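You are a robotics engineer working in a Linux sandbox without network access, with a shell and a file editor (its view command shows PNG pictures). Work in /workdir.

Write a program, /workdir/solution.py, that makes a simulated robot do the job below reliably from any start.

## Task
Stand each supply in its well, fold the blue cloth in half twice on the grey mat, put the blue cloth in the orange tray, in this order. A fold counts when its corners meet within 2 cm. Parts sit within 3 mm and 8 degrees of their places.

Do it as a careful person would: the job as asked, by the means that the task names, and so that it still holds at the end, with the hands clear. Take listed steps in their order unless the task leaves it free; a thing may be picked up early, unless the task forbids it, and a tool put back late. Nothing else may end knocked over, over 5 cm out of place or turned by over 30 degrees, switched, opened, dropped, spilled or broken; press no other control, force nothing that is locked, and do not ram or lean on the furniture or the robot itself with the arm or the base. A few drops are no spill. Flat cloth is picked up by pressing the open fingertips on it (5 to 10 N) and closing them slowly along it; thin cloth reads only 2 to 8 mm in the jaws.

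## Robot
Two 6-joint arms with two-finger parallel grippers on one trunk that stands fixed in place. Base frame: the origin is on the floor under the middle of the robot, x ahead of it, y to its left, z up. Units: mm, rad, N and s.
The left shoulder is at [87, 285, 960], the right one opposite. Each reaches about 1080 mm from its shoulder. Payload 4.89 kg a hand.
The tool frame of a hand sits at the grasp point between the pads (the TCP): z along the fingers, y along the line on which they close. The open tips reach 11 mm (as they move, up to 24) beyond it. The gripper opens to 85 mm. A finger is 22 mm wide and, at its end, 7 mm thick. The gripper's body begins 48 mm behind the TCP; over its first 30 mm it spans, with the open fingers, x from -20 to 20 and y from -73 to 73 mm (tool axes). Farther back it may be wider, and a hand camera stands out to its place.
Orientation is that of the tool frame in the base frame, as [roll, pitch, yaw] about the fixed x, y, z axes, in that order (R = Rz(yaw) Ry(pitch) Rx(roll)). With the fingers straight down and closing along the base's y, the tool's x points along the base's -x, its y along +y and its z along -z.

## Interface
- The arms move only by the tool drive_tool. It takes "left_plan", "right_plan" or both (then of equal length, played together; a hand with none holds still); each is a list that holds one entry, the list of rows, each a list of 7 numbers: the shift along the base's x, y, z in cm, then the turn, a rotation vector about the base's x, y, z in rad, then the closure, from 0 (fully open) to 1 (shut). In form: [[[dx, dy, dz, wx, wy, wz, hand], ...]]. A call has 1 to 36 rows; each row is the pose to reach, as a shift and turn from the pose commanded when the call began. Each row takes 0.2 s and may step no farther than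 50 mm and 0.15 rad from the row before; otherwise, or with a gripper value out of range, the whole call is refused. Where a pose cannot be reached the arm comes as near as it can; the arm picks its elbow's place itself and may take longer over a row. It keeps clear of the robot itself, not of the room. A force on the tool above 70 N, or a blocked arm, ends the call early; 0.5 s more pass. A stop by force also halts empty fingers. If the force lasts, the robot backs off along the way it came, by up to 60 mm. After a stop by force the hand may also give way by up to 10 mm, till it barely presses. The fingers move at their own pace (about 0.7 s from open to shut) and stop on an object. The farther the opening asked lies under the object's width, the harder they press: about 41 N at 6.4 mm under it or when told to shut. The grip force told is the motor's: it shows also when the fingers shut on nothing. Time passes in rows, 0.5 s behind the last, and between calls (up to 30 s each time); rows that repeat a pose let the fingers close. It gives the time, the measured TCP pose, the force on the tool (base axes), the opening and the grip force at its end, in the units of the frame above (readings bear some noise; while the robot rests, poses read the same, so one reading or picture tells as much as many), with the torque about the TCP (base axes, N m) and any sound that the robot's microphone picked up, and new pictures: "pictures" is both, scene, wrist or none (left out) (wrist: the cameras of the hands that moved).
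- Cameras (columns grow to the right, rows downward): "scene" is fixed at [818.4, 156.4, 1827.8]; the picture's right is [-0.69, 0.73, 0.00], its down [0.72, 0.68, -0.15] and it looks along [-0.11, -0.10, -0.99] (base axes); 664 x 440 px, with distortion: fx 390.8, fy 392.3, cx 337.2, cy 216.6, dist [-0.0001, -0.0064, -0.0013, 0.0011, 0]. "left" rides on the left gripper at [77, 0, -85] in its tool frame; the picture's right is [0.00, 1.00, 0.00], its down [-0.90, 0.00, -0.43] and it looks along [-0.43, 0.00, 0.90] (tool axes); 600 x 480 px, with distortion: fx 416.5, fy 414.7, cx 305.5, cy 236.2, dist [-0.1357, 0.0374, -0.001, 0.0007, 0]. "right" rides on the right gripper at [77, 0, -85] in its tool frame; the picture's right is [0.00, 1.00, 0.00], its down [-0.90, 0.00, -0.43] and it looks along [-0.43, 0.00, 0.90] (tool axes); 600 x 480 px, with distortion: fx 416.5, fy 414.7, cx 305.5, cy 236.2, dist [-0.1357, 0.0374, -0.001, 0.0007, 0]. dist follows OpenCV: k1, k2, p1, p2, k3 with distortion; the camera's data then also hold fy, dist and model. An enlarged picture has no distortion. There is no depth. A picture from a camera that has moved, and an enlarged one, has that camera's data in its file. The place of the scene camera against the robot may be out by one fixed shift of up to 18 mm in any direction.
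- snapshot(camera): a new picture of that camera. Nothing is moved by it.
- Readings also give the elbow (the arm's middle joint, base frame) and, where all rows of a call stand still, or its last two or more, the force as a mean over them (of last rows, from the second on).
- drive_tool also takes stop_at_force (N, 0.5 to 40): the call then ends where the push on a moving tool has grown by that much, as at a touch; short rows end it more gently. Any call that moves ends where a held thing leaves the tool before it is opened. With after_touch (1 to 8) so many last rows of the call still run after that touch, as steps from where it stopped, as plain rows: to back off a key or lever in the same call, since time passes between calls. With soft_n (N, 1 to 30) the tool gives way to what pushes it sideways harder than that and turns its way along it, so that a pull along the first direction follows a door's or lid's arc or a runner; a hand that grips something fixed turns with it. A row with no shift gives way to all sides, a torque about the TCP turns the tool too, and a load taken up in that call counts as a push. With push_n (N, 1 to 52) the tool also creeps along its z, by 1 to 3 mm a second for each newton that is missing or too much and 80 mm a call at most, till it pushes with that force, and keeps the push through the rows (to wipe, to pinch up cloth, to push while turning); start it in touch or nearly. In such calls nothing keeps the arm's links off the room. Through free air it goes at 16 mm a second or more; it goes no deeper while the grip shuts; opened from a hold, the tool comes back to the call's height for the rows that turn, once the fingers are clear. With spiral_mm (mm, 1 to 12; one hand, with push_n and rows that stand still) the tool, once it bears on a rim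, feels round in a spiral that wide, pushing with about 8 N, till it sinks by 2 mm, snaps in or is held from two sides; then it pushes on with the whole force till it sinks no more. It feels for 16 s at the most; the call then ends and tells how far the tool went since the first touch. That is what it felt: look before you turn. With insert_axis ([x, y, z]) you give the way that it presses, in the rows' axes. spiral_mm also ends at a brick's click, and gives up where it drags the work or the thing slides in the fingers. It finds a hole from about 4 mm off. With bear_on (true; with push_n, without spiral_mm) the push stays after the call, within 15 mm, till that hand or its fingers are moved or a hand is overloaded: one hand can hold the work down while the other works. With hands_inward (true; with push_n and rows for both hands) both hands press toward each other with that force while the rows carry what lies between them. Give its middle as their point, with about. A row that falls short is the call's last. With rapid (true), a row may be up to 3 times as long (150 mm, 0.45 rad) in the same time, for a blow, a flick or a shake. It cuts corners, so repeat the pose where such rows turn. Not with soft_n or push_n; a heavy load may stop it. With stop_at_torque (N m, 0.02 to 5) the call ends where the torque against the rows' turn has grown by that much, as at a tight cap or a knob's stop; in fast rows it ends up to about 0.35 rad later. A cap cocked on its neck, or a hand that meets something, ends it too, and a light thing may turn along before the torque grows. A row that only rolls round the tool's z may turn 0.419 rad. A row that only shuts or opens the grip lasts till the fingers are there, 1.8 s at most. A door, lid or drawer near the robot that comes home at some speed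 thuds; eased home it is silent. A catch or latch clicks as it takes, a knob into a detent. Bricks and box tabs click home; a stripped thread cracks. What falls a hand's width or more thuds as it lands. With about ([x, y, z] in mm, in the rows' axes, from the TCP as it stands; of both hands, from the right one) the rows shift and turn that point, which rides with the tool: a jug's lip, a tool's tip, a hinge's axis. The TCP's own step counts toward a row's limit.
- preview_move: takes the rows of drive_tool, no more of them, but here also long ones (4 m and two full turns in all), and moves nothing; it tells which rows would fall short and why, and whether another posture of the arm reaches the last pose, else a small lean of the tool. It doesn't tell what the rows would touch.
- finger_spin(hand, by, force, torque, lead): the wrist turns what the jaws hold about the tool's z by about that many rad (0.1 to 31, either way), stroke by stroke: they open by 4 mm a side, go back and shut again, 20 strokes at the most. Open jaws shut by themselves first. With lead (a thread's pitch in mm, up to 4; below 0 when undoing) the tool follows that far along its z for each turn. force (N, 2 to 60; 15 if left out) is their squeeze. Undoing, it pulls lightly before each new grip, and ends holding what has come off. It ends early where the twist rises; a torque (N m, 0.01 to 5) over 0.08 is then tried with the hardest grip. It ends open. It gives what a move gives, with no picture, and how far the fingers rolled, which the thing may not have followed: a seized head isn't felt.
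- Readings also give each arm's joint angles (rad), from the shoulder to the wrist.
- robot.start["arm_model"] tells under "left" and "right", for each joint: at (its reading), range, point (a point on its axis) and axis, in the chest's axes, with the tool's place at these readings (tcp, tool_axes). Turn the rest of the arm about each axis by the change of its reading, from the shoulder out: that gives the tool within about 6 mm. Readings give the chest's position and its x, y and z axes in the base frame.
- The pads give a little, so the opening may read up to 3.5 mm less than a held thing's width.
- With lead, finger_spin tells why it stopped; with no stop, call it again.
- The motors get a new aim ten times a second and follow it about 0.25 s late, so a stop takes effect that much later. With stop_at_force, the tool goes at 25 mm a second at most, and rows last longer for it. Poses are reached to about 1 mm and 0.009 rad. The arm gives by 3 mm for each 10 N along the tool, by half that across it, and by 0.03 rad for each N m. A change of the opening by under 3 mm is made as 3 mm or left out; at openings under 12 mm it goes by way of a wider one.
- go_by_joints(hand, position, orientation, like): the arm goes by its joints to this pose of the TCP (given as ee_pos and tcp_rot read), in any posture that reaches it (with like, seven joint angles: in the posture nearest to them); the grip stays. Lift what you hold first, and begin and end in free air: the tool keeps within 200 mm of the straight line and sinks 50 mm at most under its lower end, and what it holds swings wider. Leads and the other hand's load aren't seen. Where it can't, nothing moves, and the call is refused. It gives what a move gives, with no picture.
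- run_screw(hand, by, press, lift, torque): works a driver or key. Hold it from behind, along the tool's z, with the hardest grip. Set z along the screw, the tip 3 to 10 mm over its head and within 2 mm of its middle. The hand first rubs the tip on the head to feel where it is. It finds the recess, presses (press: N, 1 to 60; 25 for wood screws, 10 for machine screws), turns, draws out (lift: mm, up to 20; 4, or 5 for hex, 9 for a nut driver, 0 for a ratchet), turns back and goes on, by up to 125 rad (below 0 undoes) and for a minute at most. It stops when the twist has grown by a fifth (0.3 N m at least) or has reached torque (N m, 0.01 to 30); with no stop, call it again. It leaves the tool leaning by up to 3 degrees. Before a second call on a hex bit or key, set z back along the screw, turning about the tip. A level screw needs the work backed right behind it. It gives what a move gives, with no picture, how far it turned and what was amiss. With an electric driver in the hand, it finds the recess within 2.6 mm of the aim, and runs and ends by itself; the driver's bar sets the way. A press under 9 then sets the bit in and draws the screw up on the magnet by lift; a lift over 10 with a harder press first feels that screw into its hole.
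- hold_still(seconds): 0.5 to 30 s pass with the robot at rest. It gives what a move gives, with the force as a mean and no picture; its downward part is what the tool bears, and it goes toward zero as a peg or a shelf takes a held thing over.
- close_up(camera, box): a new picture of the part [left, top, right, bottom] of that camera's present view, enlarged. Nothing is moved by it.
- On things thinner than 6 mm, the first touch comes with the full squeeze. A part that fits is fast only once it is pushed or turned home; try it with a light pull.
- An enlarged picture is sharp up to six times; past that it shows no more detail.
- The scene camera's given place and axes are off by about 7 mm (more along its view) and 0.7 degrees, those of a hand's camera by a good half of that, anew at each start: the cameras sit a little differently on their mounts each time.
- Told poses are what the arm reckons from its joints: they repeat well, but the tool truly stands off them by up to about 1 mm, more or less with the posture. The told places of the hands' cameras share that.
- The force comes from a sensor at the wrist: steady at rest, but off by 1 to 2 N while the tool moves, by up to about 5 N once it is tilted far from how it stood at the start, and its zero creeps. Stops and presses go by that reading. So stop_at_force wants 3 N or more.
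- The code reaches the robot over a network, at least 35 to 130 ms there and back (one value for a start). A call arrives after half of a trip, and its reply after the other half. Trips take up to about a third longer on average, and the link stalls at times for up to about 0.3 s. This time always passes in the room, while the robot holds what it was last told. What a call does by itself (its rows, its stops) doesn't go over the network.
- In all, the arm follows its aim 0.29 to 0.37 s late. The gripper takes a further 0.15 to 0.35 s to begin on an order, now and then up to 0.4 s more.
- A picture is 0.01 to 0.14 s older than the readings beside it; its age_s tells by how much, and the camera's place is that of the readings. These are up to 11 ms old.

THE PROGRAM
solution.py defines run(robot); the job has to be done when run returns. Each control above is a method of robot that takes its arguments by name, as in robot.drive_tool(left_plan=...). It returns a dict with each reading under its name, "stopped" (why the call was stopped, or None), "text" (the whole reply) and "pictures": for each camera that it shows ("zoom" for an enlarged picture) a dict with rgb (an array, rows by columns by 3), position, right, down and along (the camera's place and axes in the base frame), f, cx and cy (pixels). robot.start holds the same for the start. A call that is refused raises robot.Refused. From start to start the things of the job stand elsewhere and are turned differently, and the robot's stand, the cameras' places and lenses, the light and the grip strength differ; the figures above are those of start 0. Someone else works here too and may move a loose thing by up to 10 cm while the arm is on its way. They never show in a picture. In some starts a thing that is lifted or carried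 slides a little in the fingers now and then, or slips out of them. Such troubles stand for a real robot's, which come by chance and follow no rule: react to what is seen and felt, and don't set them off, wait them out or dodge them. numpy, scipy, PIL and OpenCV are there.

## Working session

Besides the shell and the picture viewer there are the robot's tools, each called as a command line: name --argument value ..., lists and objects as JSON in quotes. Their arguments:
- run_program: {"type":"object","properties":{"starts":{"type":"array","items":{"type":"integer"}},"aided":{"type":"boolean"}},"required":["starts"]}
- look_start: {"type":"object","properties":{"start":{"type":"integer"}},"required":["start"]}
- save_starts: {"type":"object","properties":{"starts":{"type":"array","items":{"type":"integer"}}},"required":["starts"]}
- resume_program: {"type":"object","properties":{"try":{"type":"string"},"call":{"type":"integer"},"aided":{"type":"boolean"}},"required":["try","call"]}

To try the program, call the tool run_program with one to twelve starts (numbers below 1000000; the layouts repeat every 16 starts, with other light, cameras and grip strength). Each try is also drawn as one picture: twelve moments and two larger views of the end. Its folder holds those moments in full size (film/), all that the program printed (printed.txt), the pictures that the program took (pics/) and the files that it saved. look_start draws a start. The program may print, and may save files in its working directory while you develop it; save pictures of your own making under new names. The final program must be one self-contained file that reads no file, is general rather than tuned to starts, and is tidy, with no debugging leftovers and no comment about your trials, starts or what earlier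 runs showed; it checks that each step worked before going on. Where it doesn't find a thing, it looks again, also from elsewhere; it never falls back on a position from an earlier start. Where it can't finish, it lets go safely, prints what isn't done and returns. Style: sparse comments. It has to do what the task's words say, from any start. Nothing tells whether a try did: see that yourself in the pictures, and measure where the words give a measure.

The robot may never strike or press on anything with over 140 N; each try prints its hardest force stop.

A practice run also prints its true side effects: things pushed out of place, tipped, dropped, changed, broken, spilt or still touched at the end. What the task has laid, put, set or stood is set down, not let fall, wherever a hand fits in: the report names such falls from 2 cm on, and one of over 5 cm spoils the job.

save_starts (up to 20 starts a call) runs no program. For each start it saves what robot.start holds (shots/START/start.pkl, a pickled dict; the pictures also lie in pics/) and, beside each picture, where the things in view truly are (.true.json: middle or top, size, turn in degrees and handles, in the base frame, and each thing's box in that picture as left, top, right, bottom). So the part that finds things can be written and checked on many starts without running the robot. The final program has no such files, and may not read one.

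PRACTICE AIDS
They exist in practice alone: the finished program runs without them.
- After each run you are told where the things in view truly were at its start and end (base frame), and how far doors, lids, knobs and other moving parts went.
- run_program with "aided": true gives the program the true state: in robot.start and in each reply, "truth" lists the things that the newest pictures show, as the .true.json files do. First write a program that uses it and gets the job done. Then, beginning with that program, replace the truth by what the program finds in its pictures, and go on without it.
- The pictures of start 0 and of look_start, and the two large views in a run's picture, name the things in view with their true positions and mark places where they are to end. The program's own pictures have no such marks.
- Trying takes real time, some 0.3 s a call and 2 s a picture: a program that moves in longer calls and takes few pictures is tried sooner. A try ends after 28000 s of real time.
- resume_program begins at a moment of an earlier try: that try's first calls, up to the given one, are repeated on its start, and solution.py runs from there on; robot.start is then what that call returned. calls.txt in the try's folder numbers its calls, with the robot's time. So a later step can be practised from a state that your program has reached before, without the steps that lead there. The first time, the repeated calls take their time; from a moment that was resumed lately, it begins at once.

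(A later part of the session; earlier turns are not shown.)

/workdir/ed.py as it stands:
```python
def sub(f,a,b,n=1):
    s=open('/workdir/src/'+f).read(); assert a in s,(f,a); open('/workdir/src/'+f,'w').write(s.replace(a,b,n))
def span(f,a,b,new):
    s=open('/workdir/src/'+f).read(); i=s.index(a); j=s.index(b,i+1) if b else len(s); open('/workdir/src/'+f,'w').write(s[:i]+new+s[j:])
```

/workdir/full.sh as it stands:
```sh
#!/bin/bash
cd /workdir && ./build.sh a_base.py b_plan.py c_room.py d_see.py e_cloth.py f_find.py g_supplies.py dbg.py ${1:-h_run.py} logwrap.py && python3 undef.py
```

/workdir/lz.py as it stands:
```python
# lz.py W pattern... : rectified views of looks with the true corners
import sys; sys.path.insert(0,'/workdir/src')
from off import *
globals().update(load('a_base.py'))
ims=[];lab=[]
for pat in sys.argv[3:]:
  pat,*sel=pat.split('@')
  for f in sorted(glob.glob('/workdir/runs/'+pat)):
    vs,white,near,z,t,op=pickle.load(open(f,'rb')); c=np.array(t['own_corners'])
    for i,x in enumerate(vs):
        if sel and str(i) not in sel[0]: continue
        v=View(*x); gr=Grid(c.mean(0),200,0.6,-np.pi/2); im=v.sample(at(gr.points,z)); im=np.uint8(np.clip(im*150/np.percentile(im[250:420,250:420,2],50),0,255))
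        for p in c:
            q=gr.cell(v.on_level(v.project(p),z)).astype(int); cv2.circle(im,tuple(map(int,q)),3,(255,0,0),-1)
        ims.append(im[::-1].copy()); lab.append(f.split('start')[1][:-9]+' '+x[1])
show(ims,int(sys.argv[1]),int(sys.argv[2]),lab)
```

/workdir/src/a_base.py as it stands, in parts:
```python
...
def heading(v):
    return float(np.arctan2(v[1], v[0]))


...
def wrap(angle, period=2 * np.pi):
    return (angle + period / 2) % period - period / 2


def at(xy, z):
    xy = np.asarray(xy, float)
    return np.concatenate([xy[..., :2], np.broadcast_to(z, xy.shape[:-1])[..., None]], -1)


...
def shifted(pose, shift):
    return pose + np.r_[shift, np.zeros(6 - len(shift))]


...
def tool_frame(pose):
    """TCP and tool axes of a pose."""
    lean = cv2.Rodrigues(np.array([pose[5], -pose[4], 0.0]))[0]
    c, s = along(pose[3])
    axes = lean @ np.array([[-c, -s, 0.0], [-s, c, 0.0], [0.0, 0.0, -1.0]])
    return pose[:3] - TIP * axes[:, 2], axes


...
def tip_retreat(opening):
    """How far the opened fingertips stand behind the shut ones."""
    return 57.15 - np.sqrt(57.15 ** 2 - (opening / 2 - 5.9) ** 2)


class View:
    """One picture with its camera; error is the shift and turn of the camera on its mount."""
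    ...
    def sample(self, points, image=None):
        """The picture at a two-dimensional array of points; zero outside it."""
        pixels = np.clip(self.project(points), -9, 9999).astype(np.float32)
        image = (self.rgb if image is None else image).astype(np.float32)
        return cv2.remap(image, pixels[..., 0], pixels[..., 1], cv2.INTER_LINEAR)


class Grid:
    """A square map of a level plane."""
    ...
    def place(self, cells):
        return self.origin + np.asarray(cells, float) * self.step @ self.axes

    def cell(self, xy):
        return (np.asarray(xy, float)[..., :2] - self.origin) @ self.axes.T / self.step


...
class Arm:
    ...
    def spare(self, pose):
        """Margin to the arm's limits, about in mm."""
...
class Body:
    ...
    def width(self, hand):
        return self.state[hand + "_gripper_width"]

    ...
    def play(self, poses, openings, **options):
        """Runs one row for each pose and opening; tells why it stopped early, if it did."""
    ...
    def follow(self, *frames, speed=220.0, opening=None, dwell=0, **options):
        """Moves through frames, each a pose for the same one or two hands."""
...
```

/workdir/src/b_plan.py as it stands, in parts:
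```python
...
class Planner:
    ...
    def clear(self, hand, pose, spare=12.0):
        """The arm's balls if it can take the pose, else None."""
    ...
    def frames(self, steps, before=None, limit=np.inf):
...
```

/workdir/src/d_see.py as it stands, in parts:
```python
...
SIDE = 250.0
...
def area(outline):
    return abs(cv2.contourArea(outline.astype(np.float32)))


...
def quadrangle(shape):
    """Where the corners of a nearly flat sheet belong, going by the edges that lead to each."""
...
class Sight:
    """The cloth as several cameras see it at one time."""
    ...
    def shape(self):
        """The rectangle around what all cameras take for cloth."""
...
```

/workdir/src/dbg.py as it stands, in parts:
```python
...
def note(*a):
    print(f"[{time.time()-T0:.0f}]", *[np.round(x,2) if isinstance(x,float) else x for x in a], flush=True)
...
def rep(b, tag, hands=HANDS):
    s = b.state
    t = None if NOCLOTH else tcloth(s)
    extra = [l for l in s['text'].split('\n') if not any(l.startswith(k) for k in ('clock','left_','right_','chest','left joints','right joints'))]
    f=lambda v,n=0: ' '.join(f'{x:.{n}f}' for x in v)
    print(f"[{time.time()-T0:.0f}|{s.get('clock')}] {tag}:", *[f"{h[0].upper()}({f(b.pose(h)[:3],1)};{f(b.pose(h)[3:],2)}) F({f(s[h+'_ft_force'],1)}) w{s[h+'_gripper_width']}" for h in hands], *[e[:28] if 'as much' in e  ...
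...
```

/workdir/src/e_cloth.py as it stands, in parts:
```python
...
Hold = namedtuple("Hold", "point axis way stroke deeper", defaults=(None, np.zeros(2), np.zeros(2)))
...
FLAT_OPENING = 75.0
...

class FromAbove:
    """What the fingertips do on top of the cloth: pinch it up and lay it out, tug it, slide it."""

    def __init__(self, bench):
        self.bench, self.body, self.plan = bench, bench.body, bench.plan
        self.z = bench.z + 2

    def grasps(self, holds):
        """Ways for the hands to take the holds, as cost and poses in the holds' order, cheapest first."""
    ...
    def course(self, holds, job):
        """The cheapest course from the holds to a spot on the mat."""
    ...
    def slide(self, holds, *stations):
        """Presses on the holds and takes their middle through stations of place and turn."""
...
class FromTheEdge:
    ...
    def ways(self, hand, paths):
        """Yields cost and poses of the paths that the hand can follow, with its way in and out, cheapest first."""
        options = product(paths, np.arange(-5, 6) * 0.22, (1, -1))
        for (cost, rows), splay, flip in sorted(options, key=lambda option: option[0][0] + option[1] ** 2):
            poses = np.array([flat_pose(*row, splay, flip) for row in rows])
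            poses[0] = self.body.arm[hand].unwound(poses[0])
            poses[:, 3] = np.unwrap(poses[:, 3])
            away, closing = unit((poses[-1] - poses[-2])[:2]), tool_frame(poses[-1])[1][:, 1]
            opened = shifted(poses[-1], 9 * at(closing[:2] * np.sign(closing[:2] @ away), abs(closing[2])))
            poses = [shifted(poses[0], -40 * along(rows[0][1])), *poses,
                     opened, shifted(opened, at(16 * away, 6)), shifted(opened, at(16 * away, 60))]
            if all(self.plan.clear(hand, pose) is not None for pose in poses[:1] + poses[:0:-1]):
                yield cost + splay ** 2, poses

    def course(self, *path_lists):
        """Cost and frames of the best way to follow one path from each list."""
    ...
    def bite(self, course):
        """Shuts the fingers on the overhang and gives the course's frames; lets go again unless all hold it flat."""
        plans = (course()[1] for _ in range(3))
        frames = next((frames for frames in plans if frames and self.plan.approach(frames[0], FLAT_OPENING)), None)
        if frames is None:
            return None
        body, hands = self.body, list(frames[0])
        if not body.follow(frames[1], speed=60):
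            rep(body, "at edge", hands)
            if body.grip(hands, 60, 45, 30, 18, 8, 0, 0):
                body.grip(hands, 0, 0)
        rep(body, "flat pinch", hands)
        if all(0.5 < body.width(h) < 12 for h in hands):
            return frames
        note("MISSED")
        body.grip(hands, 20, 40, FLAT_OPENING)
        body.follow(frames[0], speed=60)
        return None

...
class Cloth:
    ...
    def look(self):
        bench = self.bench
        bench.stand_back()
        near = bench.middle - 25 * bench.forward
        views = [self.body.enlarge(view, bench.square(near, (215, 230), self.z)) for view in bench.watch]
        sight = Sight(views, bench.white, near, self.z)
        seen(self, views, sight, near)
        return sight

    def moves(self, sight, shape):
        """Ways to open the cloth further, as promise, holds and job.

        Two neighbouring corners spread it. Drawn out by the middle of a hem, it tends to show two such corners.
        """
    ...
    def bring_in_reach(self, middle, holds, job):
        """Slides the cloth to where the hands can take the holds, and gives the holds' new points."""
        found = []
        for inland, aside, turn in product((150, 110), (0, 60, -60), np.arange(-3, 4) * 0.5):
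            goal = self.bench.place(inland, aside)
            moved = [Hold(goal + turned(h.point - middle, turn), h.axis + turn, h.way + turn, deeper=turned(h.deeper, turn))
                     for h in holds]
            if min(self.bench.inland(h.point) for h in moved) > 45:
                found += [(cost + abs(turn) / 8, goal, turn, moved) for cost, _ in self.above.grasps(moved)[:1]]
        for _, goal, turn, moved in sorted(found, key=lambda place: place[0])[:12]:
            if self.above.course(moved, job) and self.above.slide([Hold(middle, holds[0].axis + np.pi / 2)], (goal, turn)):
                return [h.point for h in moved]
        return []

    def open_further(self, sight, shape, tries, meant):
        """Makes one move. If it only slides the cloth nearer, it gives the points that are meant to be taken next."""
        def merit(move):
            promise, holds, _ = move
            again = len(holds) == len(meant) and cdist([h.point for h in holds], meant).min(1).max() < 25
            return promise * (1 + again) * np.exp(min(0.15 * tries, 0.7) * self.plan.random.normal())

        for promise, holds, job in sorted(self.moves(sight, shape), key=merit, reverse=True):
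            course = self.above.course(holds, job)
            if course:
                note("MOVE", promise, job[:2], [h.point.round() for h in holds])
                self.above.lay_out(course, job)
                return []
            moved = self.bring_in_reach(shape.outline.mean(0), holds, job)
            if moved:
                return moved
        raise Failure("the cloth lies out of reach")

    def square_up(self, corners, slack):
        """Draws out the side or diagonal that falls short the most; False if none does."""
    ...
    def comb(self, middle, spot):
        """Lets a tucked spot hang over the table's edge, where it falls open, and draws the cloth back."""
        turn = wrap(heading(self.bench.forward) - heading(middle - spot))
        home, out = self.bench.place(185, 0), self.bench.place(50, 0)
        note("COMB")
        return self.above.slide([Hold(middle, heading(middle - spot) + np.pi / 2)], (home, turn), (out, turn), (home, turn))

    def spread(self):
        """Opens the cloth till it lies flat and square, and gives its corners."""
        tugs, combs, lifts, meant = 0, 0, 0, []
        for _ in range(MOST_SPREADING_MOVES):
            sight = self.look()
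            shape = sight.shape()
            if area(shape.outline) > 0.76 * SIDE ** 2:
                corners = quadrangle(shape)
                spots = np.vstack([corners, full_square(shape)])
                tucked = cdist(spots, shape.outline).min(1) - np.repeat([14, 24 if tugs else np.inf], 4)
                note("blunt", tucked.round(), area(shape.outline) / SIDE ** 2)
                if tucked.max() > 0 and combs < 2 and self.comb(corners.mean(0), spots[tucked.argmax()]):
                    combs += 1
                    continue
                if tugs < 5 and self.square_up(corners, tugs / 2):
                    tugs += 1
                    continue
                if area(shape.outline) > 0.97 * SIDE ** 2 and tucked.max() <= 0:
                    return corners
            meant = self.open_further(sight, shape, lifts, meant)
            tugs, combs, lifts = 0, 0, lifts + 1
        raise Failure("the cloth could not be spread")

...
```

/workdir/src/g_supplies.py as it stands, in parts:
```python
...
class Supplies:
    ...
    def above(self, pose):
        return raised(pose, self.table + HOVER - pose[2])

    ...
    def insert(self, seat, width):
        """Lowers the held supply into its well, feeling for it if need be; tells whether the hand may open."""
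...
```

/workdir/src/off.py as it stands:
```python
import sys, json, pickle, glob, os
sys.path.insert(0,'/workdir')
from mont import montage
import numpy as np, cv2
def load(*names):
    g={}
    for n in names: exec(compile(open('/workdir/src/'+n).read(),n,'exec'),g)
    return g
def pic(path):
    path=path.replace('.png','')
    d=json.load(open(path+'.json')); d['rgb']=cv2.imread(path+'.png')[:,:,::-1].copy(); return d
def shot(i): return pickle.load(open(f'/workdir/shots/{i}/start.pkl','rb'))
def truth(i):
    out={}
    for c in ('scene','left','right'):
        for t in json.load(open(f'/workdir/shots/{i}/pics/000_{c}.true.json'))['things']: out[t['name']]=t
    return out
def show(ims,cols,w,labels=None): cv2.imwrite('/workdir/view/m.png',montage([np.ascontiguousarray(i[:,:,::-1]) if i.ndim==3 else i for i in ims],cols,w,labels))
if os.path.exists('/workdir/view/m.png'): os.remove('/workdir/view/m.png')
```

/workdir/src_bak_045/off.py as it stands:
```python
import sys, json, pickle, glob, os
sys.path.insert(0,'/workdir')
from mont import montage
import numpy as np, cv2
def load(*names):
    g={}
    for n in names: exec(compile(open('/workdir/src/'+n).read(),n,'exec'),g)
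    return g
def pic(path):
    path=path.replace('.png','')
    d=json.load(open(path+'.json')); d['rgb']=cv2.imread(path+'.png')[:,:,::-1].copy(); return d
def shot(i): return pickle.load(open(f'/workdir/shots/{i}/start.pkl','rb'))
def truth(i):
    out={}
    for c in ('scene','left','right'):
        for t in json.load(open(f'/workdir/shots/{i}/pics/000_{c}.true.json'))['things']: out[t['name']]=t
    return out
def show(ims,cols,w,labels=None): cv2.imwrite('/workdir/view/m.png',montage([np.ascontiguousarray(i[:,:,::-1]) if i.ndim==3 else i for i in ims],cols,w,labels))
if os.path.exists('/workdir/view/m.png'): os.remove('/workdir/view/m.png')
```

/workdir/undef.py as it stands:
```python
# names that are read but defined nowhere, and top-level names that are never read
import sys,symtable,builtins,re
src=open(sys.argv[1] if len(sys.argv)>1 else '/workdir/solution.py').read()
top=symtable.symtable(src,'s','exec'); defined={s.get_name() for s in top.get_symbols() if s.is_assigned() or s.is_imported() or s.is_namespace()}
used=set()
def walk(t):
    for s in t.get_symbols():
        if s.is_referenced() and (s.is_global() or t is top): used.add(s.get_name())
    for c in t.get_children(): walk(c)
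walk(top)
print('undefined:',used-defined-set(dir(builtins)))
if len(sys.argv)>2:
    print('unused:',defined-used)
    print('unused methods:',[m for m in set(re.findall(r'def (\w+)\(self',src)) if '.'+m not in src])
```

View /workdir/view/m.png

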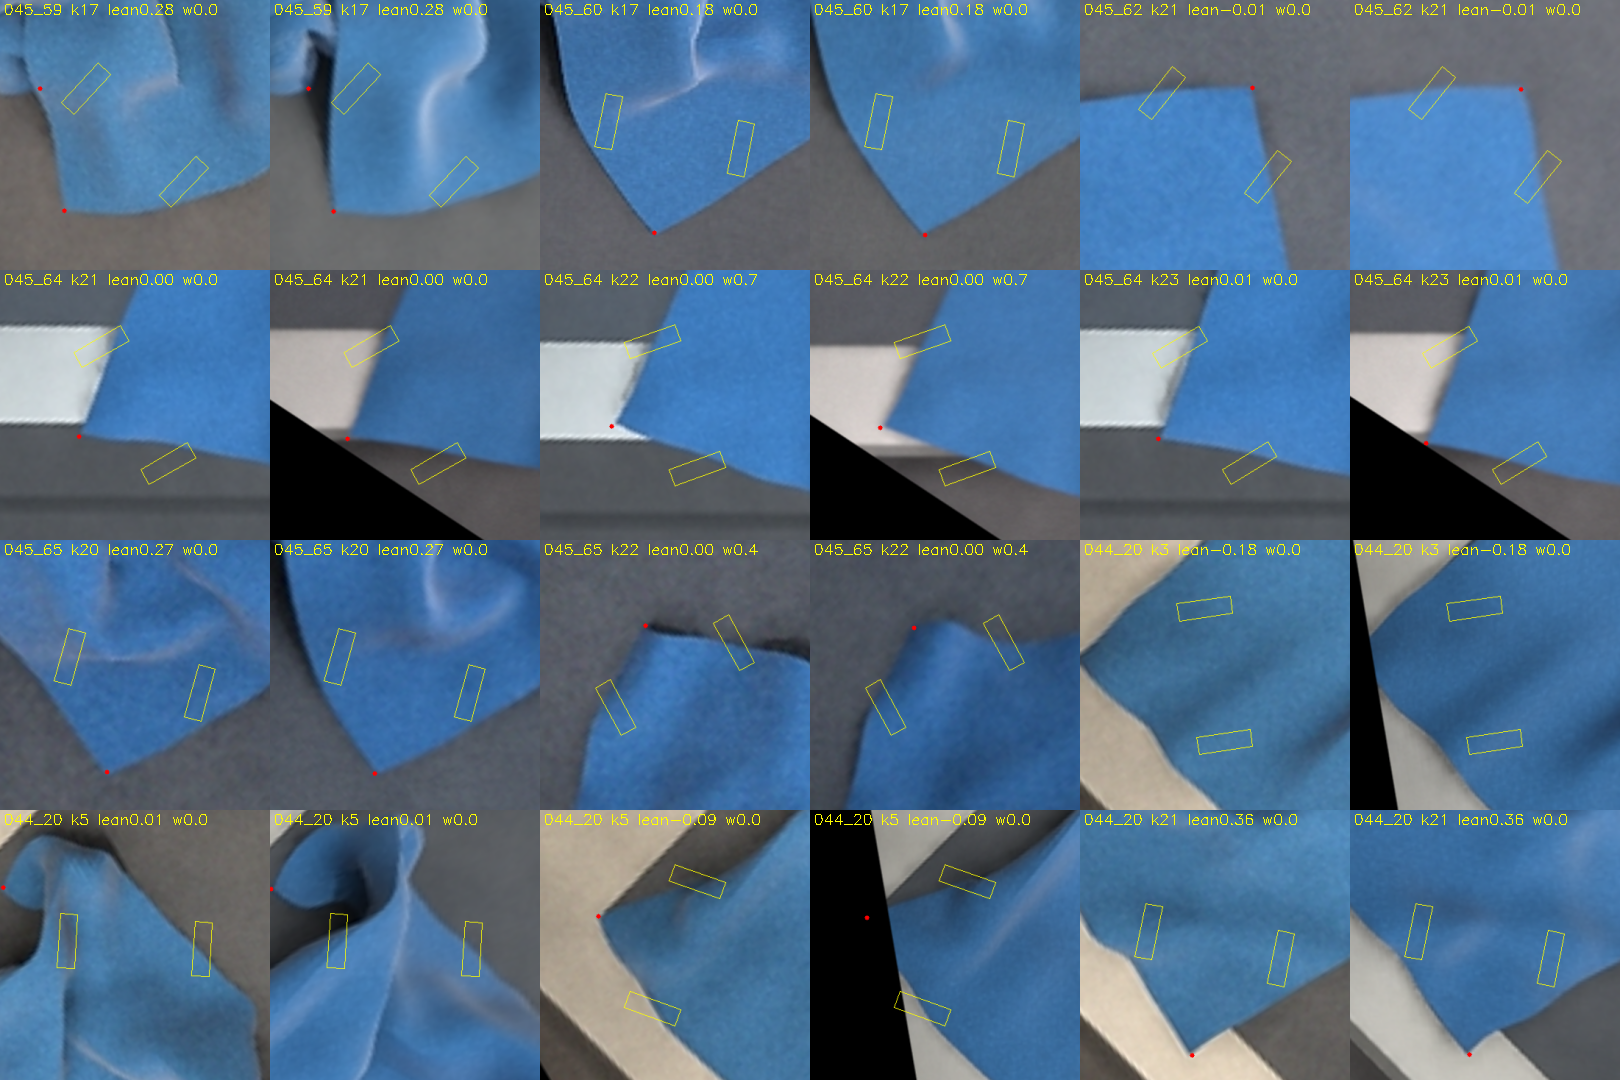

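```bash
cd /workdir && cat > /tmp/e2.py <<'EOF'
import sys; sys.path.insert(0,'/workdir')
from ed import *
sub('e_cloth.py','''class FromAbove:''','''def scooping(pose, opening):
    """A flat pose shifted so that the lower one of the opened fingertips stands straight under the shut ones."""
    _, closing, fingers = tool_frame(pose)[1].T
    return shifted(pose, 0.94 * (opening / 2 * np.sign(closing[2]) * closing + tip_retreat(opening) * fingers)[:2])


class FromAbove:''')
span('e_cloth.py','        if not body.follow(frames[1], speed=60):','        rep(body, "flat pinch"','''        openings = np.r_[np.arange(FLAT_OPENING, 0, -5), 0, 0, 0]
        poses = {h: [scooping(pose, opening) for opening in openings] for h, pose in frames[1].items()}
        if not body.follow({h: poses[h][0] for h in hands}, speed=60):
            rep(body, "at edge", hands)
            if body.play(poses, dict.fromkeys(hands, openings)):
                body.follow(frames[1], speed=20, opening=0, dwell=3)
''')
sub('e_cloth.py','0.5 < body.width(h) < 12','0.5 < body.width(h) < 9')
sub('e_cloth.py','''            if all(self.plan.clear(hand, pose) is not None for pose in poses[:1] + poses[:0:-1]):
''','''            if (all(self.plan.clear(hand, pose) is not None for pose in poses[:1] + poses[:0:-1])
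                    and self.body.arm[hand].spare(scooping(poses[1], FLAT_OPENING)) > 4):
''')
span('e_cloth.py','''        turn = wrap(heading(self.bench.forward) - heading(middle - spot))''','    def spread(self):','''        bench = self.bench
        turn = wrap(bench.angle - heading(middle - spot))
        stations = [(bench.place(inland, 0), turn) for inland in (185, 50)]
        note("COMB")
        if not self.above.slide([Hold(middle, heading(middle - spot) + np.pi / 2)], *stations):
            return False
        for inland, axis in product((125, 90, 50), (np.pi / 2, 1.0, -1.0)):
            if self.above.slide([Hold(bench.place(inland, 0), bench.angle + axis)], (bench.place(inland + 140, 0), 0.0)):
                break
        return True

''')
sub('e_cloth.py','''        tugs, combs, lifts, meant = 0, 0, 0, []
''','''        tugs, combs, lifts, meant, tugged = 0, 0, 0, [], False
''')
sub('e_cloth.py','''np.repeat([14, 24 if tugs else np.inf], 4)
''','''np.repeat([14, 24 if tugged else np.inf], 4)
                tucked += np.minimum(self.bench.inland(spots), 0)
''')
sub('e_cloth.py','''                    combs += 1
''','''                    combs, tugged = combs + 1, False
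''')
sub('e_cloth.py','''                    tugs += 1
''','''                    tugs, tugged = tugs + 1, True
''')
sub('e_cloth.py','tugs, combs, lifts = 0, 0, lifts + 1','tugs, combs, lifts, tugged = 0, 0, lifts + 1, False')
sub('e_cloth.py','''            course = self.above.course(holds, job)
            if course:''','''            course = min(self.bench.inland(h.point) for h in holds) > 30 and self.above.course(holds, job)
            if course:''')
EOF
python3 /tmp/e2.py && ./full.sh; for s in 043_start4 043_start36 044_start20; do echo == $s; grep "SEEN\|MOVE\|lifted\|shove\|\] plan\|STOPP" runs/$s/log.txt | sed 's/F([^)]*)//g; s/array//g; s/  */ /g' | grep -v "plan.* inf" | cut -c1-200 | head -24; done
```

```text
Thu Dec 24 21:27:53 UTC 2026
undefined: set()
== 043_start4
[21] SEEN k1 [ 607. -612.] [195. 181.] 0.29 692 -513 743|635 -599 743|606 -702 746|533 -524 743 open 0.33 gaps 103 192 159 107 208 127
[44] plan (250.0, 250.0) 1.62 [('right', ([ 598.67, -485.75, 746.64, -0.24, -0.26, 0.06])), ('left', ([ 477.97, -486.01, 747.54, -1.03, 0.19, -0.31]))] [('left', ([ 552.28, -358.87, 754.54, -1.57, 0. 
[44] shove 0.0 1 ((([ 528.371, -532.229]), 0),)
[118] SEEN k2 [ 516. -516.] [216. 161.] 0.3 614 -450 743|560 -530 743|531 -633 743|464 -451 743 open 0.34 gaps 97 194 150 107 201 124
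[130] plan (250.0, 250.0) 1.15 [('right', ([ 568.34, -613.84, 743.94, -0.16, 0. , 0. ])), ('left', ([ 571.78, -445.9 , 748.44, -1.01, 0.24, -0.38]))] [('left', ([ 552.28, -358.87, 755.44, -1.57, 0. , 
[130] shove 0.0 1 ((([ 528.371, -532.229]), 0.6),)
[192] SEEN k3 [ 510. -527.] [236. 166.] 0.34 547 -408 743|555 -514 743|593 -615 743|428 -507 743 open 0.36 gaps 106 197 155 108 212 127
[195] plan (250.0, 250.0) 1.24 [('right', ([ 568.41, -612.99, 743.94, -0.18, 0. , 0. ])), ('left', ([ 570.07, -439.76, 747.54, -0.86, 0.24, -0.27]))] [('left', ([ 552.28, -358.87, 754.54, -1.57, 0. , 
[195] MOVE 3.07 (250.0, 250.0) [([ 568., -613.]), ([ 560., -428.])]
[263|98.1] lifted: R(568.2 -613.5 753.9;-0.18 -0.00 -0.00) w3.2 L(571.9 -441.4 754.8;-0.86 0.23 -0.27) w2.8 ('545 -415 767|558 -518 743|587 -617 765|429 -515 743', 0.3, 778.0)
[358] SEEN k4 [ 553. -468.] [269. 190.] 0.4 537 -301 747|511 -520 756|719 -503 755|497 -548 743 open 0.43 gaps 221 227 250 209 272 34
[367] plan (130.0, 310.0) -0.05 [('right', ([ 520.57, -527.07, 743.94, 0.72, 0. , 0. ]))] [('right', ([ 464.43, -468.9 , 750.94, -0.78, 0. , 0. ]))]
[367] MOVE 0.22 (130.0, 310.0) [([ 521., -527.])]
[429|148.2] lifted: R(520.3 -527.8 755.9;0.71 0.00 0.00) w2.8 ('486 -324 758|516 -525 750|711 -532 754|496 -550 768', 0.4, 778.0)
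[496] SEEN k5 [ 541. -573.] [285. 164.] 0.49 607 -585 743|635 -669 743|598 -600 743|436 -444 743 open 0.53 gaps 89 225 222 78 17 300
[497] plan (250.0, 250.0) 1.18 [('right', ([ 645.07, -551.44, 743.94, 0.71, 0. , 0. ])), ('left', ([ 459.18, -476.36, 747.54, -0.87, 0.23, -0.28]))] [('left', ([ 552.28, -358.87, 754.54, -1.57, 0. , -
[497] MOVE 1.16 (250.0, 250.0) [([ 645., -551.]), ([ 449., -464.])]
[538|185.2] lifted: R(644.5 -551.1 753.6;0.71 0.01 -0.00) w3.2 L(461.5 -478.3 753.8;-0.87 0.24 -0.28) w3.2 ('620 -584 767|635 -663 743|598 -600 745|453 -454 744', 0.42, 777.0)
[632] SEEN k6 [ 584. -479.] [245. 229.] 0.68 657 -510 758|625 -597 743|422 -501 747|566 -322 741 open 0.68 gaps 94 230 210 225 235 281
[638] plan (130.0, 310.0) -0.03 [('right', ([ 453.03, -501.73, 743.94, 0.07, 0. , 0. ]))] [('right', ([ 464.43, -468.9 , 750.94, -0.78, 0. , 0. ]))]
[638] MOVE 0.2 (130.0, 310.0) [([ 453., -502.])]
[702|235.0] lifted: R(453.1 -501.5 755.9;0.07 0.00 -0.01) w2.8 ('660 -514 758|611 -603 743|427 -508 777|562 -321 741', 0.67, 777.0)
[770] SEEN k7 [ 579. -571.] [346. 103.] 0.37 736 -645 750|544 -574 743|446 -441 753|542 -595 743 open 0.41 gaps 205 182 200 166 355 21
[770] plan (130.0, 310.0) -0.01 [('right', ([ 710.78, -622.84, 743.94, -0.77, 0. , 0. ]))] [('right', ([ 423.9 , -568.09, 750.94, -3.14, 0. , 0. ]))]
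== 043_start36
[22] SEEN k1 [ 589. -584.] [225. 158.] 0.3 692 -513 743|635 -599 743|606 -702 746|533 -524 743 open 0.33 gaps 103 192 159 107 208 127
[46] plan (250.0, 250.0) 1.4 [('right', ([ 618.66, -461.51, 746.78, 1.24, 0.09, 0.25])), ('left', ([ 481.19, -483.41, 748.58, -1.04, 0.23, -0.39]))] [('left', ([ 555.48, -357.9 , 755.58, -1.58, -0. , 
[46] shove 0.0 1 ((([ 529.861, -531.012]), 0),)
[117] SEEN k2 [ 514. -515.] [214. 163.] 0.32 607 -444 743|561 -528 743|536 -631 743|458 -451 743 open 0.34 gaps 96 196 149 106 200 129
[129] plan (250.0, 250.0) 1.15 [('right', ([ 574.75, -609.22, 744.08, -0.13, 0. , 0. ])), ('left', ([ 570.3 , -443.44, 748.58, -0.96, 0.26, -0.37]))] [('left', ([ 555.48, -357.9 , 755.58, -1.58, -0. ,
[129] shove 0.0 1 ((([ 529.861, -531.012]), 0.6),)
[188] SEEN k3 [ 549. -532.] [207. 186.] 0.34 559 -409 743|557 -515 743|592 -615 743|427 -503 743 open 0.36 gaps 106 199 162 106 209 131
[189] plan (250.0, 250.0) 1.15 [('right', ([ 568.76, -609.62, 744.08, -0.27, 0. , 0. ])), ('left', ([ 577. , -444.86, 748.58, -1.11, 0.2 , -0.4 ]))] [('left', ([ 555.48, -357.9 , 755.58, -1.58, -0. , 
[189] MOVE 3.76 (250.0, 250.0) [([ 569., -610.]), ([ 570., -431.])]
[230|92.2] lifted: R(568.4 -610.0 753.8;-0.26 -0.00 0.00) w2.4 L(578.8 -448.4 753.9;-1.11 0.20 -0.40) w3.3 ('551 -412 759|566 -514 743|590 -615 772|437 -504 743', 0.3, 778.0)
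[333] SEEN k4 [ 555. -471.] [281. 195.] 0.37 526 -301 741|532 -463 745|729 -502 749|483 -537 743 open 0.4 gaps 162 249 240 201 286 89
[334] plan (130.0, 310.0) -0.05 [('right', ([ 508.18, -516.39, 744.08, 0.67, 0. , 0. ]))] [('right', ([ 466.54, -467.05, 751.08, -0.79, 0. , 0. ]))]
[334] MOVE 0.3 (130.0, 310.0) [([ 508., -516.])]
[392|137.5] lifted: R(508.2 -517.2 755.2;0.68 -0.00 -0.00) w2.4 ('498 -318 721|533 -463 746|712 -536 752|483 -538 772', 0.4, 785.0)
[458] SEEN k5 [ 536. -573.] [282. 164.] 0.46 568 -561 755|621 -646 746|596 -570 751|447 -436 741 open 0.49 gaps 101 201 175 80 30 273
[469] plan (130.0, 310.0) -0.05 [('right', ([ 604.19, -649.3 , 744.08, 1.89, 0. , 0. ]))] [('right', ([ 466.54, -467.05, 751.08, -0.79, 0. , 0. ]))]
[469] MOVE 0.13 (130.0, 310.0) [([ 604., -649.])]
[509|185.6] lifted: R(604.2 -650.2 755.6;1.89 0.00 0.00) w2.1 ('568 -565 756|608 -651 745|597 -571 753|447 -435 741', 0.45, 773.0)
[591] SEEN k6 [ 559. -553.] [300. 172.] 0.54 573 -574 744|466 -472 748|535 -555 743|693 -632 743 open 0.57 gaps 148 176 133 108 42 278
[594] plan (130.0, 310.0) -0.03 [('right', ([ 662.97, -616.45, 744.08, -0.52, 0. , 0. ]))] [('right', ([ 425.04, -565.84, 751.08, -3.15, 0. , 0. ]))]
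[594] MOVE 0.24 (130.0, 310.0) [([ 663., -616.])]
[628|229.0] lifted: R(663.2 -615.7 753.6;-0.52 0.01 0.00) w2.4 ('574 -577 743|467 -471 745|540 -555 743|686 -622 770', 0.54, 783.0)
[703] SEEN k7 [ 551. -560.] [298. 156.] 0.49 550 -587 751|712 -553 743|604 -578 744|390 -570 743 open 0.53 gaps 166 214 161 111 55 322
[705] plan (130.0, 310.0) -0.05 [('right', ([ 677.84, -560.81, 744.08, -2.93, 0. , 0. ]))] [('right', ([ 466.54, -467.05, 751.08, -0.79, 0. , 0. ]))]
== 044_start20
[61] SEEN k1 [ 607. -613.] [193. 183.] 0.3 692 -513 743|635 -599 743|606 -702 746|533 -524 743 open 0.33 gaps 103 192 159 107 208 127
[65] plan (250.0, 250.0) 1.23 [('right', ([ 644.51, -498.86, 743.8 , 0.24, 0. , 0. ])), ('left', ([ 556.23, -400.41, 747.4 , 1.11, -0.16, -0.32]))] [('left', ([ 555.29, -356.78, 754.4 , 1.57, -0. , -0
[65] shove 0.0 1 ((([ 544.453, -459.29 ]), np.float64(-1.0)),)
[119] SEEN k2 [ 553. -443.] [245. 160.] 0.33 677 -459 743|558 -498 743|454 -528 743|551 -362 743 open 0.36 gaps 125 192 159 108 233 136
[123] plan (250.0, 250.0) 1.9 [('right', ([ 625.94, -477.37, 747.4 , -0.66, -0.28, 0.22])), ('left', ([ 544.09, -400.49, 746.5 , -1.74, -0.04, -0.27]))] [('left', ([ 555.29, -356.78, 753.5 , -1.57, -0
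[123] MOVE 1.77 (250.0, 250.0) [([ 639., -487.]), ([ 547., -385.])]
[192|86.2] lifted: R(625.0 -476.7 756.2;-0.65 -0.29 0.22) w5.9 L(543.9 -402.1 754.4;-1.73 -0.05 -0.27) w2.3 ('652 -458 745|562 -484 743|446 -524 743|557 -374 772', 0.3, 788.0)
[277] SEEN k3 [ 575. -477.] [243. 221.] 0.71 702 -427 741|611 -594 743|414 -506 743|578 -320 742 open 0.71 gaps 190 248 164 216 299 276
[294] plan (250.0, 250.0) 2.09 [('right', ([ 700.76, -455.24, 747.4 , 1.43, 0.05, 0.36])), ('left', ([ 570.08, -376.06, 745.6 , 1.72, 0.03, -0.18]))] [('left', ([ 555.29, -356.78, 752.6 , 1.57, -0. , 
[294] MOVE 1.88 (250.0, 250.0) [([ 701., -455.]), ([ 568., -360.])]
[338|143.4] lifted: R(700.1 -454.6 759.3;1.43 0.06 0.35) w3.6 L(570.0 -376.6 753.7;1.72 0.03 -0.18) w0.0 ('709 -433 748|606 -593 743|430 -460 742|571 -334 746', 0.64, 775.0)
[358] SEEN k4 [ 587. -468.] [245. 216.] 0.72 718 -436 741|606 -593 743|426 -466 742|582 -318 741 open 0.71 gaps 193 215 180 220 294 276
[368] plan (250.0, 250.0) 1.29 [('right', ([ 708. , -474.92, 744.7 , 0.07, 0.09, 0.01])), ('left', ([ 583.77, -362.02, 746.5 , 1.61, 0.01, -0.27]))] [('left', ([ 555.29, -356.78, 753.5 , 1.57, -0. , -
[368] MOVE 2.64 (250.0, 250.0) [([ 708., -475.]), ([ 583., -346.])]
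[430|181.9] lifted: R(708.2 -474.8 755.0;0.07 0.09 0.00) w3.6 L(583.5 -363.5 755.1;1.61 0.01 -0.27) w2.0 ('706 -460 747|612 -590 743|424 -474 743|579 -327 748', 0.65, 783.0)
[519] SEEN k5 [ 556. -487.] [253. 225.] 0.71 692 -456 743|594 -591 743|403 -510 743|579 -324 743 open 0.7 gaps 167 256 174 207 294 267
[530] plan (250.0, 250.0) 1.98 [('right', ([ 667.85, -510.36, 743.8 , -0.05, 0. , 0. ])), ('left', ([ 567.67, -355. , 744.7 , 1.22, -0.03, -0.08]))] [('left', ([ 555.29, -356.78, 751.7 , 1.57, -0. , -
[530] MOVE 0.82 (250.0, 250.0) [([ 668., -510.]), ([ 571., -347.])]
[584|235.5] lifted: R(668.1 -509.8 754.9;-0.06 0.00 0.01) w0.0 L(566.2 -354.9 753.3;1.23 -0.04 -0.07) w0.0 stopped in row 2 (left hand): the held thing left the tool; the commanded pose is now the mea
[608] SEEN k6 [ 564. -482.] [244. 226.] 0.72 690 -456 743|597 -587 743|404 -490 742|595 -332 746 open 0.7 gaps 161 248 156 216 288 255
[621] plan (130.0, 310.0) -0.03 [('right', ([ 491.88, -430.97, 743.8 , -0.77, 0. , 0. ]))] [('right', ([ 466.66, -466.18, 750.8 , -0.79, 0. , 0. ]))]
[621] MOVE 0.09 (130.0, 310.0) [([ 492., -431.])]
[687|279.8] lifted: R(491.2 -430.3 756.3;-0.77 -0.00 -0.00) w2.3 ('687 -454 743|591 -588 743|405 -476 741|557 -333 746', 0.67, 774.0)
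[746] SEEN k7 [ 529. -559.] [258. 109.] 0.3 648 -598 743|610 -621 749|438 -494 743|533 -512 745 open 0.34 gaps 45 97 144 214 234 134
```

```bash
cd /workdir && grep "\] up\|\] taut\|\] down\|extra\|NOREP" runs/044_start20/log.txt runs/044_start4/log.txt runs/043_start4/log.txt | sed 's/runs.//; s/.log.txt//' | awk -F: '{c[$1]++; if(c[$1]<=8) print}' | cut -c1-260; python3 lz.py 4 400 '044_start20/k00[356]*@0' '044_start4/k003*@0' '043_start4/k00[346]*@0' '043_start36/k004*@0'
```

```text
044_start20:[220|92.2] up: R(465.7 -646.6 1006.5;-0.00 -0.36 0.00) F(-1.0 -0.1 0.2) w4.3 L(398.0 -579.6 1003.9;-1.58 0.14 -0.80) F(0.1 -0.8 0.6) w2.3 ('476 -617 998|476 -652 860|375 -594 776|404 -544 1006', 0.15, 1034.0)
044_start20:[233|95.6] taut: L(377.8 -559.5 1003.9;-1.57 0.05 -0.69) F(1.8 -2.4 0.7) w2.3 R(486.1 -666.9 1006.5;-0.00 -0.36 0.01) F(-1.9 1.9 -0.4) w4.3 stopped in row 15 (right han ('497 -637 997|512 -668 862|400 -573 775|386 -525 1008', 0.15, 1027.0)
044_start20:[233] extra -21.71
044_start20:[255|101.5] down: R(673.6 -475.8 755.2;-0.00 -0.27 -0.00) F(-1.3 0.1 1.0) w4.3 L(570.9 -371.8 753.9;-1.57 -0.01 -0.26) F(1.1 -1.3 0.9) w2.3 ('685 -446 747|611 -593 743|414 -506 743|580 -341 770', 0.62, 776.0)
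044_start20:[459|188.3] up: R(478.6 -659.8 1003.7;-0.00 0.08 0.00) F(0.7 0.0 -0.2) w3.6 L(385.7 -566.4 1003.9;1.56 0.14 -0.72) F(0.5 -0.7 0.3) w1.7 ('478 -645 996|459 -641 858|356 -604 778|382 -532 996', 0.19, 1032.0)
044_start20:[472|191.3] taut: L(370.7 -551.0 1004.0;1.56 0.03 -0.65) F(2.1 -2.3 0.3) w1.7 R(494.5 -675.3 1002.7;-0.01 0.08 0.00) F(-2.2 2.3 -0.1) w3.6 stopped in row 12 (right han ('494 -660 995|476 -649 858|383 -589 778|372 -520 981', 0.15, 1031.0)
044_start20:[472] extra -10.29
044_start20:[497|196.8] down: R(681.8 -484.0 753.1;-0.00 0.09 -0.00) F(-0.8 1.4 0.8) w3.6 L(561.8 -363.7 754.0;1.57 -0.01 -0.27) F(1.1 -1.3 0.6) w1.7 ('681 -469 745|594 -591 743|403 -509 743|573 -329 745', 0.63, 784.0)
044_start4:[233|119.5] up: R(474.6 -655.9 1004.6;-0.00 0.18 0.00) F(0.3 0.0 0.1) w2.8 L(390.7 -570.6 1004.1;1.58 0.14 -0.71) F(0.9 0.5 -0.1) w1.6 ('500 -656 1019|438 -688 819|329 -591 782|392 -538 978', 0.14, 1027.0)
044_start4:[248|123.8] taut: L(365.2 -545.2 1004.3;1.58 0.01 -0.62) F(2.1 -1.3 -0.1) w1.6 R(500.2 -681.5 1004.7;0.00 0.18 0.01) F(-1.1 1.7 -0.2) w2.8 stopped in row 18 (right han ('526 -682 1019|464 -718 811|357 -526 781|371 -513 981', 0.15, 1024.0)
044_start4:[248] extra -2.11
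044_start4:[263|129.4] down: R(687.9 -490.1 752.8;0.00 0.18 -0.01) F(0.3 -0.4 0.0) w2.8 L(555.3 -358.1 754.1;1.57 -0.01 -0.36) F(0.5 0.2 0.3) w1.6 ('714 -490 767|545 -653 743|365 -474 741|562 -321 741', 0.84, 773.0)
044_start4:[1235|664.2] up: R(465.6 -646.6 1005.4;-0.00 -0.18 0.00) F(-1.2 2.3 0.0) w3.6 L(398.2 -580.6 1006.0;-1.56 0.14 -0.80) F(2.4 -1.9 -1.0) w3.2 ('503 -637 1006|448 -613 844|409 -606 826|476 -666 979', 0.13, 1049.0)
044_start4:[1241|665.6] taut: L(396.4 -579.1 1005.4;-1.56 0.13 -0.79) F(2.6 -2.7 -0.6) w2.8 R(467.4 -648.3 1005.1;-0.00 -0.18 0.00) F(-1.8 2.9 0.7) w3.6 stopped in row 4 (left hand) ('504 -639 1006|453 -612 846|411 -605 825|476 -671 982', 0.15, 1042.0)
044_start4:[1241] extra -48.5
044_start4:[1267|671.0] down: R(655.2 -457.2 753.2;-0.01 -0.18 -0.00) F(-0.3 0.4 0.7) w3.6 L(589.0 -390.1 756.6;-1.57 -0.01 -0.54) F(0.8 -1.1 0.4) w2.8 ('692 -448 754|521 -514 743|467 -490 743|662 -488 743', 0.35, 785.0)
043_start4:[290|103.6] up: R(477.0 -662.3 1003.9;0.00 -0.01 0.00) F(0.2 -0.1 -0.4) w3.2 L(384.8 -569.3 1005.1;-1.56 0.15 -0.72) F(0.5 0.0 -0.5) w2.8 ('377 -530 1002|403 -594 829|496 -662 1015|381 -676 854', 0.18, 1025.0)
043_start4:[312|108.7] taut: L(350.3 -534.4 1006.1;-1.56 0.01 -0.63) F(0.9 -0.2 -0.2) w2.8 R(512.4 -697.4 1003.3;0.00 -0.01 0.00) F(0.0 -0.2 -0.2) w3.2 ('344 -494 1007|413 -605 839|532 -697 1014|417 -632 849', 0.19, 1026.0)
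043_start4:[312] extra 17.0
043_start4:[337|114.3] down: R(698.5 -504.9 747.5;0.00 -0.01 0.00) F(0.5 0.0 0.3) w3.2 L(540.4 -345.6 749.5;-1.56 0.00 -0.36) F(0.6 -0.4 0.3) w2.8 ('535 -307 761|511 -519 756|717 -504 758|497 -547 743', 0.39, 775.0)
043_start4:[452|154.6] up: R(678.3 -679.8 1066.4;-0.78 -0.00 0.00) F(0.4 0.6 -0.2) w2.8 ('692 -664 871|687 -711 803|695 -677 876|655 -657 1072', 0.17, 1078.0)
043_start4:[475|161.1] down: R(464.1 -468.6 747.3;-0.78 -0.00 0.00) F(0.5 -0.3 0.9) w2.8 ('607 -585 743|635 -669 743|598 -600 743|439 -447 756', 0.5, 776.0)
043_start4:[562|190.6] up: R(477.0 -661.6 1003.0;0.01 -0.01 0.01) F(0.8 0.1 -0.2) w3.2 L(385.8 -569.1 1004.8;-1.57 0.14 -0.71) F(1.1 0.1 0.1) w3.2 ('440 -671 1015|447 -703 921|388 -589 833|398 -551 990', 0.2, 1029.0)
043_start4:[580|194.8] taut: L(360.2 -543.6 1004.6;-1.57 0.00 -0.62) F(2.7 -1.7 -0.1) w3.2 R(502.2 -687.0 1002.9;0.01 -0.01 0.01) F(-1.4 2.0 0.3) w3.2 stopped in row 18 (right han ('465 -696 1014|468 -724 918|375 -579 839|372 -525 990', 0.22, 1028.0)
```

View /workdir/view/m.png

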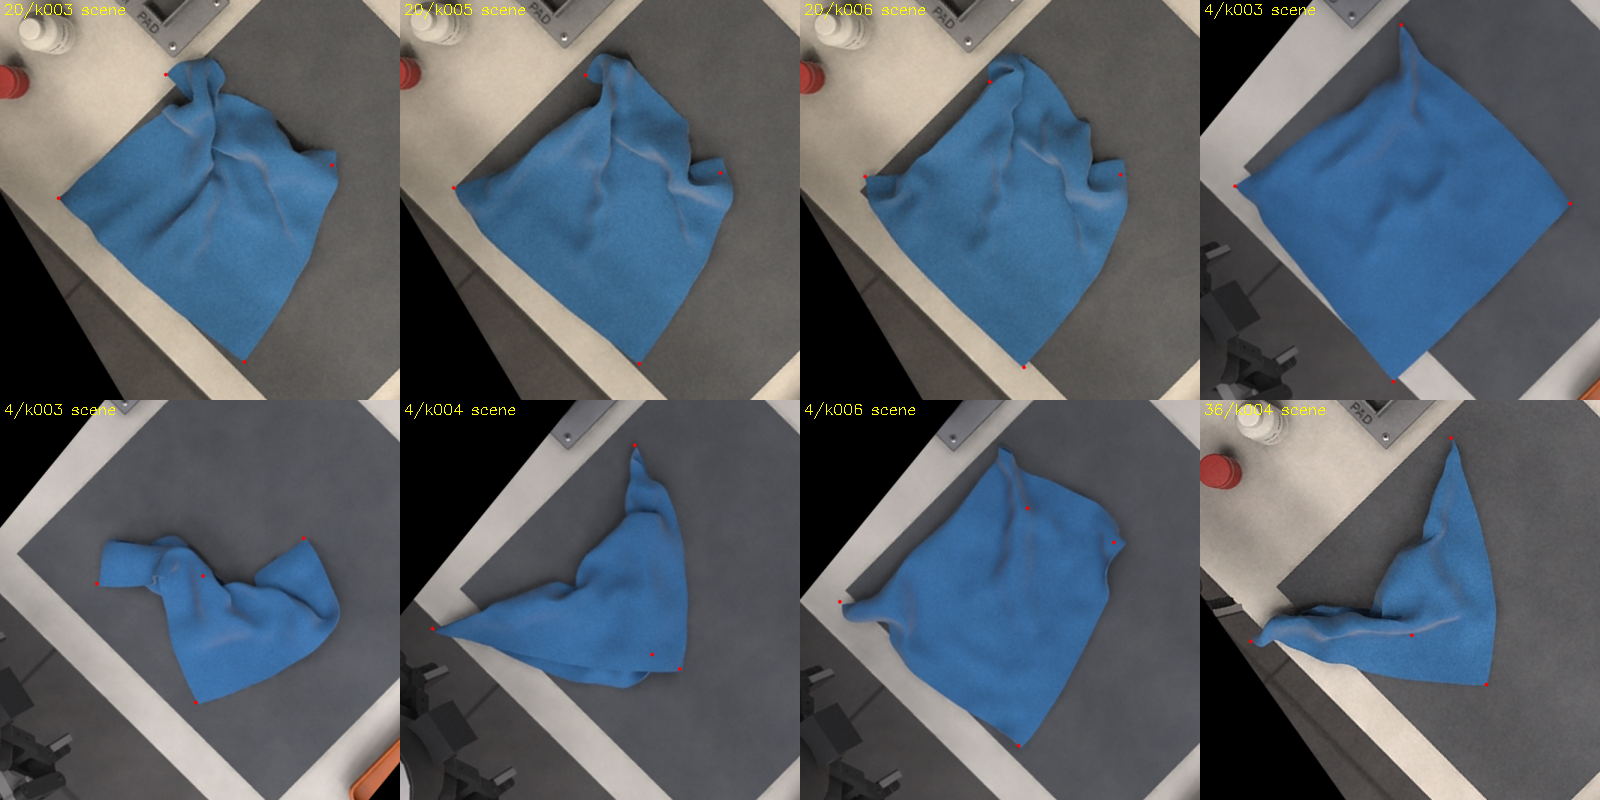

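```bash
cd /workdir && cat > /tmp/e3.py <<'EOF'
import sys; sys.path.insert(0,'/workdir')
from ed import *
sub('e_cloth.py','np.arange(-3, 4) * 0.5):','np.arange(-6, 7) * 0.5):')
sub('e_cloth.py','''            if area(shape.outline) > 0.76 * SIDE ** 2:
''','''            share = area(shape.outline) / SIDE ** 2
            if share > 0.76 - 0.065 * max(min(lifts, 2) - tugs, 0):
''')
sub('e_cloth.py','note("blunt", tucked.round(), area(shape.outline) / SIDE ** 2)','note("blunt", tucked.round(), share)')
sub('e_cloth.py','if tucked.max() > 0 and combs < 2 and','if tucked.max() > 0 and share > 0.76 and combs < 2 and')
sub('e_cloth.py','if area(shape.outline) > 0.97 * SIDE ** 2 and','if share > 0.97 and')
sub('e_cloth.py','if tugs < 5 and self.square_up(corners, tugs / 2):','if tugs < 6 and self.square_up(corners, tugs / 2):')
open('/workdir/src/dbg.py','a').write('\nMOST_SPREADING_MOVES=22\n')
EOF
python3 /tmp/e3.py && ./full.sh && sed -n '/def comb/,/def fold_course/p' src/e_cloth.py && cat > /tmp/q.py <<'EOF'
import sys; sys.path.insert(0,'/workdir/src')
from off import *
globals().update(load('a_base.py','b_plan.py','c_room.py','d_see.py'))
ims=[];lab=[]
for f in sorted(glob.glob('/workdir/runs/044_start20/k00[356]*')+glob.glob('/workdir/runs/043_start4/k006*')+glob.glob('/workdir/runs/045_start65/k02[45]*')+glob.glob('/workdir/runs/045_start66/k021*')+glob.glob('/workdir/runs/045_start63/k021*')):
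    vs,white,near,z,t,op=pickle.load(open(f,'rb')); V=[View(*x) for x in vs]
    sh=Sight(V,white,near,z).shape(); q=quadrangle(sh); gr=Grid(sh.centre,200,1.0,-np.pi/2); im=np.uint8(V[0].sample(at(gr.points,z)))
    cv2.polylines(im,[np.int32(gr.cell(q))],True,(255,255,0))
    for p in q+0.2*(q.mean(0)-q): cv2.circle(im,tuple(map(int,gr.cell(p))),15,(255,0,0))
    ims.append(im[::-1].copy()); lab.append(f[-22:-9]+' %.2f'%(area(sh.outline)/62500))
show(ims,4,400,lab)
EOF
python3 /tmp/q.py
```

```text
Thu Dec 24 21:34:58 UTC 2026
undefined: set()
    def comb(self, middle, spot):
        """Lets a tucked spot hang over the table's edge, where it falls open, and draws the cloth back."""
        bench = self.bench
        turn = wrap(bench.angle - heading(middle - spot))
        stations = [(bench.place(inland, 0), turn) for inland in (185, 50)]
        note("COMB")
        if not self.above.slide([Hold(middle, heading(middle - spot) + np.pi / 2)], *stations):
            return False
        for inland, axis in product((125, 90, 50), (np.pi / 2, 1.0, -1.0)):
            if self.above.slide([Hold(bench.place(inland, 0), bench.angle + axis)], (bench.place(inland + 140, 0), 0.0)):
                break
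        return True

    def spread(self):
        """Opens the cloth till it lies flat and square, and gives its corners."""
        tugs, combs, lifts, meant, tugged = 0, 0, 0, [], False
        for _ in range(MOST_SPREADING_MOVES):
            sight = self.look()
            shape = sight.shape()
            share = area(shape.outline) / SIDE ** 2
            if share > 0.76 - 0.065 * max(min(lifts, 2) - tugs, 0):
                corners = quadrangle(shape)
                spots = np.vstack([corners, full_square(shape)])
                tucked = cdist(spots, shape.outline).min(1) - np.repeat([14, 24 if tugged else np.inf], 4)
                tucked += np.minimum(self.bench.inland(spots), 0)
                note("blunt", tucked.round(), share)
                if tucked.max() > 0 and share > 0.76 and combs < 2 and self.comb(corners.mean(0), spots[tucked.argmax()]):
                    combs, tugged = combs + 1, False
                    continue
                if tugs < 6 and self.square_up(corners, tugs / 2):
                    tugs, tugged = tugs + 1, True
                    continue
                if share > 0.97 and tucked.max() <= 0:
                    return corners
            meant = self.open_further(sight, shape, lifts, meant)
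            tugs, combs, lifts, tugged = 0, 0, lifts + 1, False
        raise Failure("the cloth could not be spread")

    def fold_course(self, corners, open_side):
```

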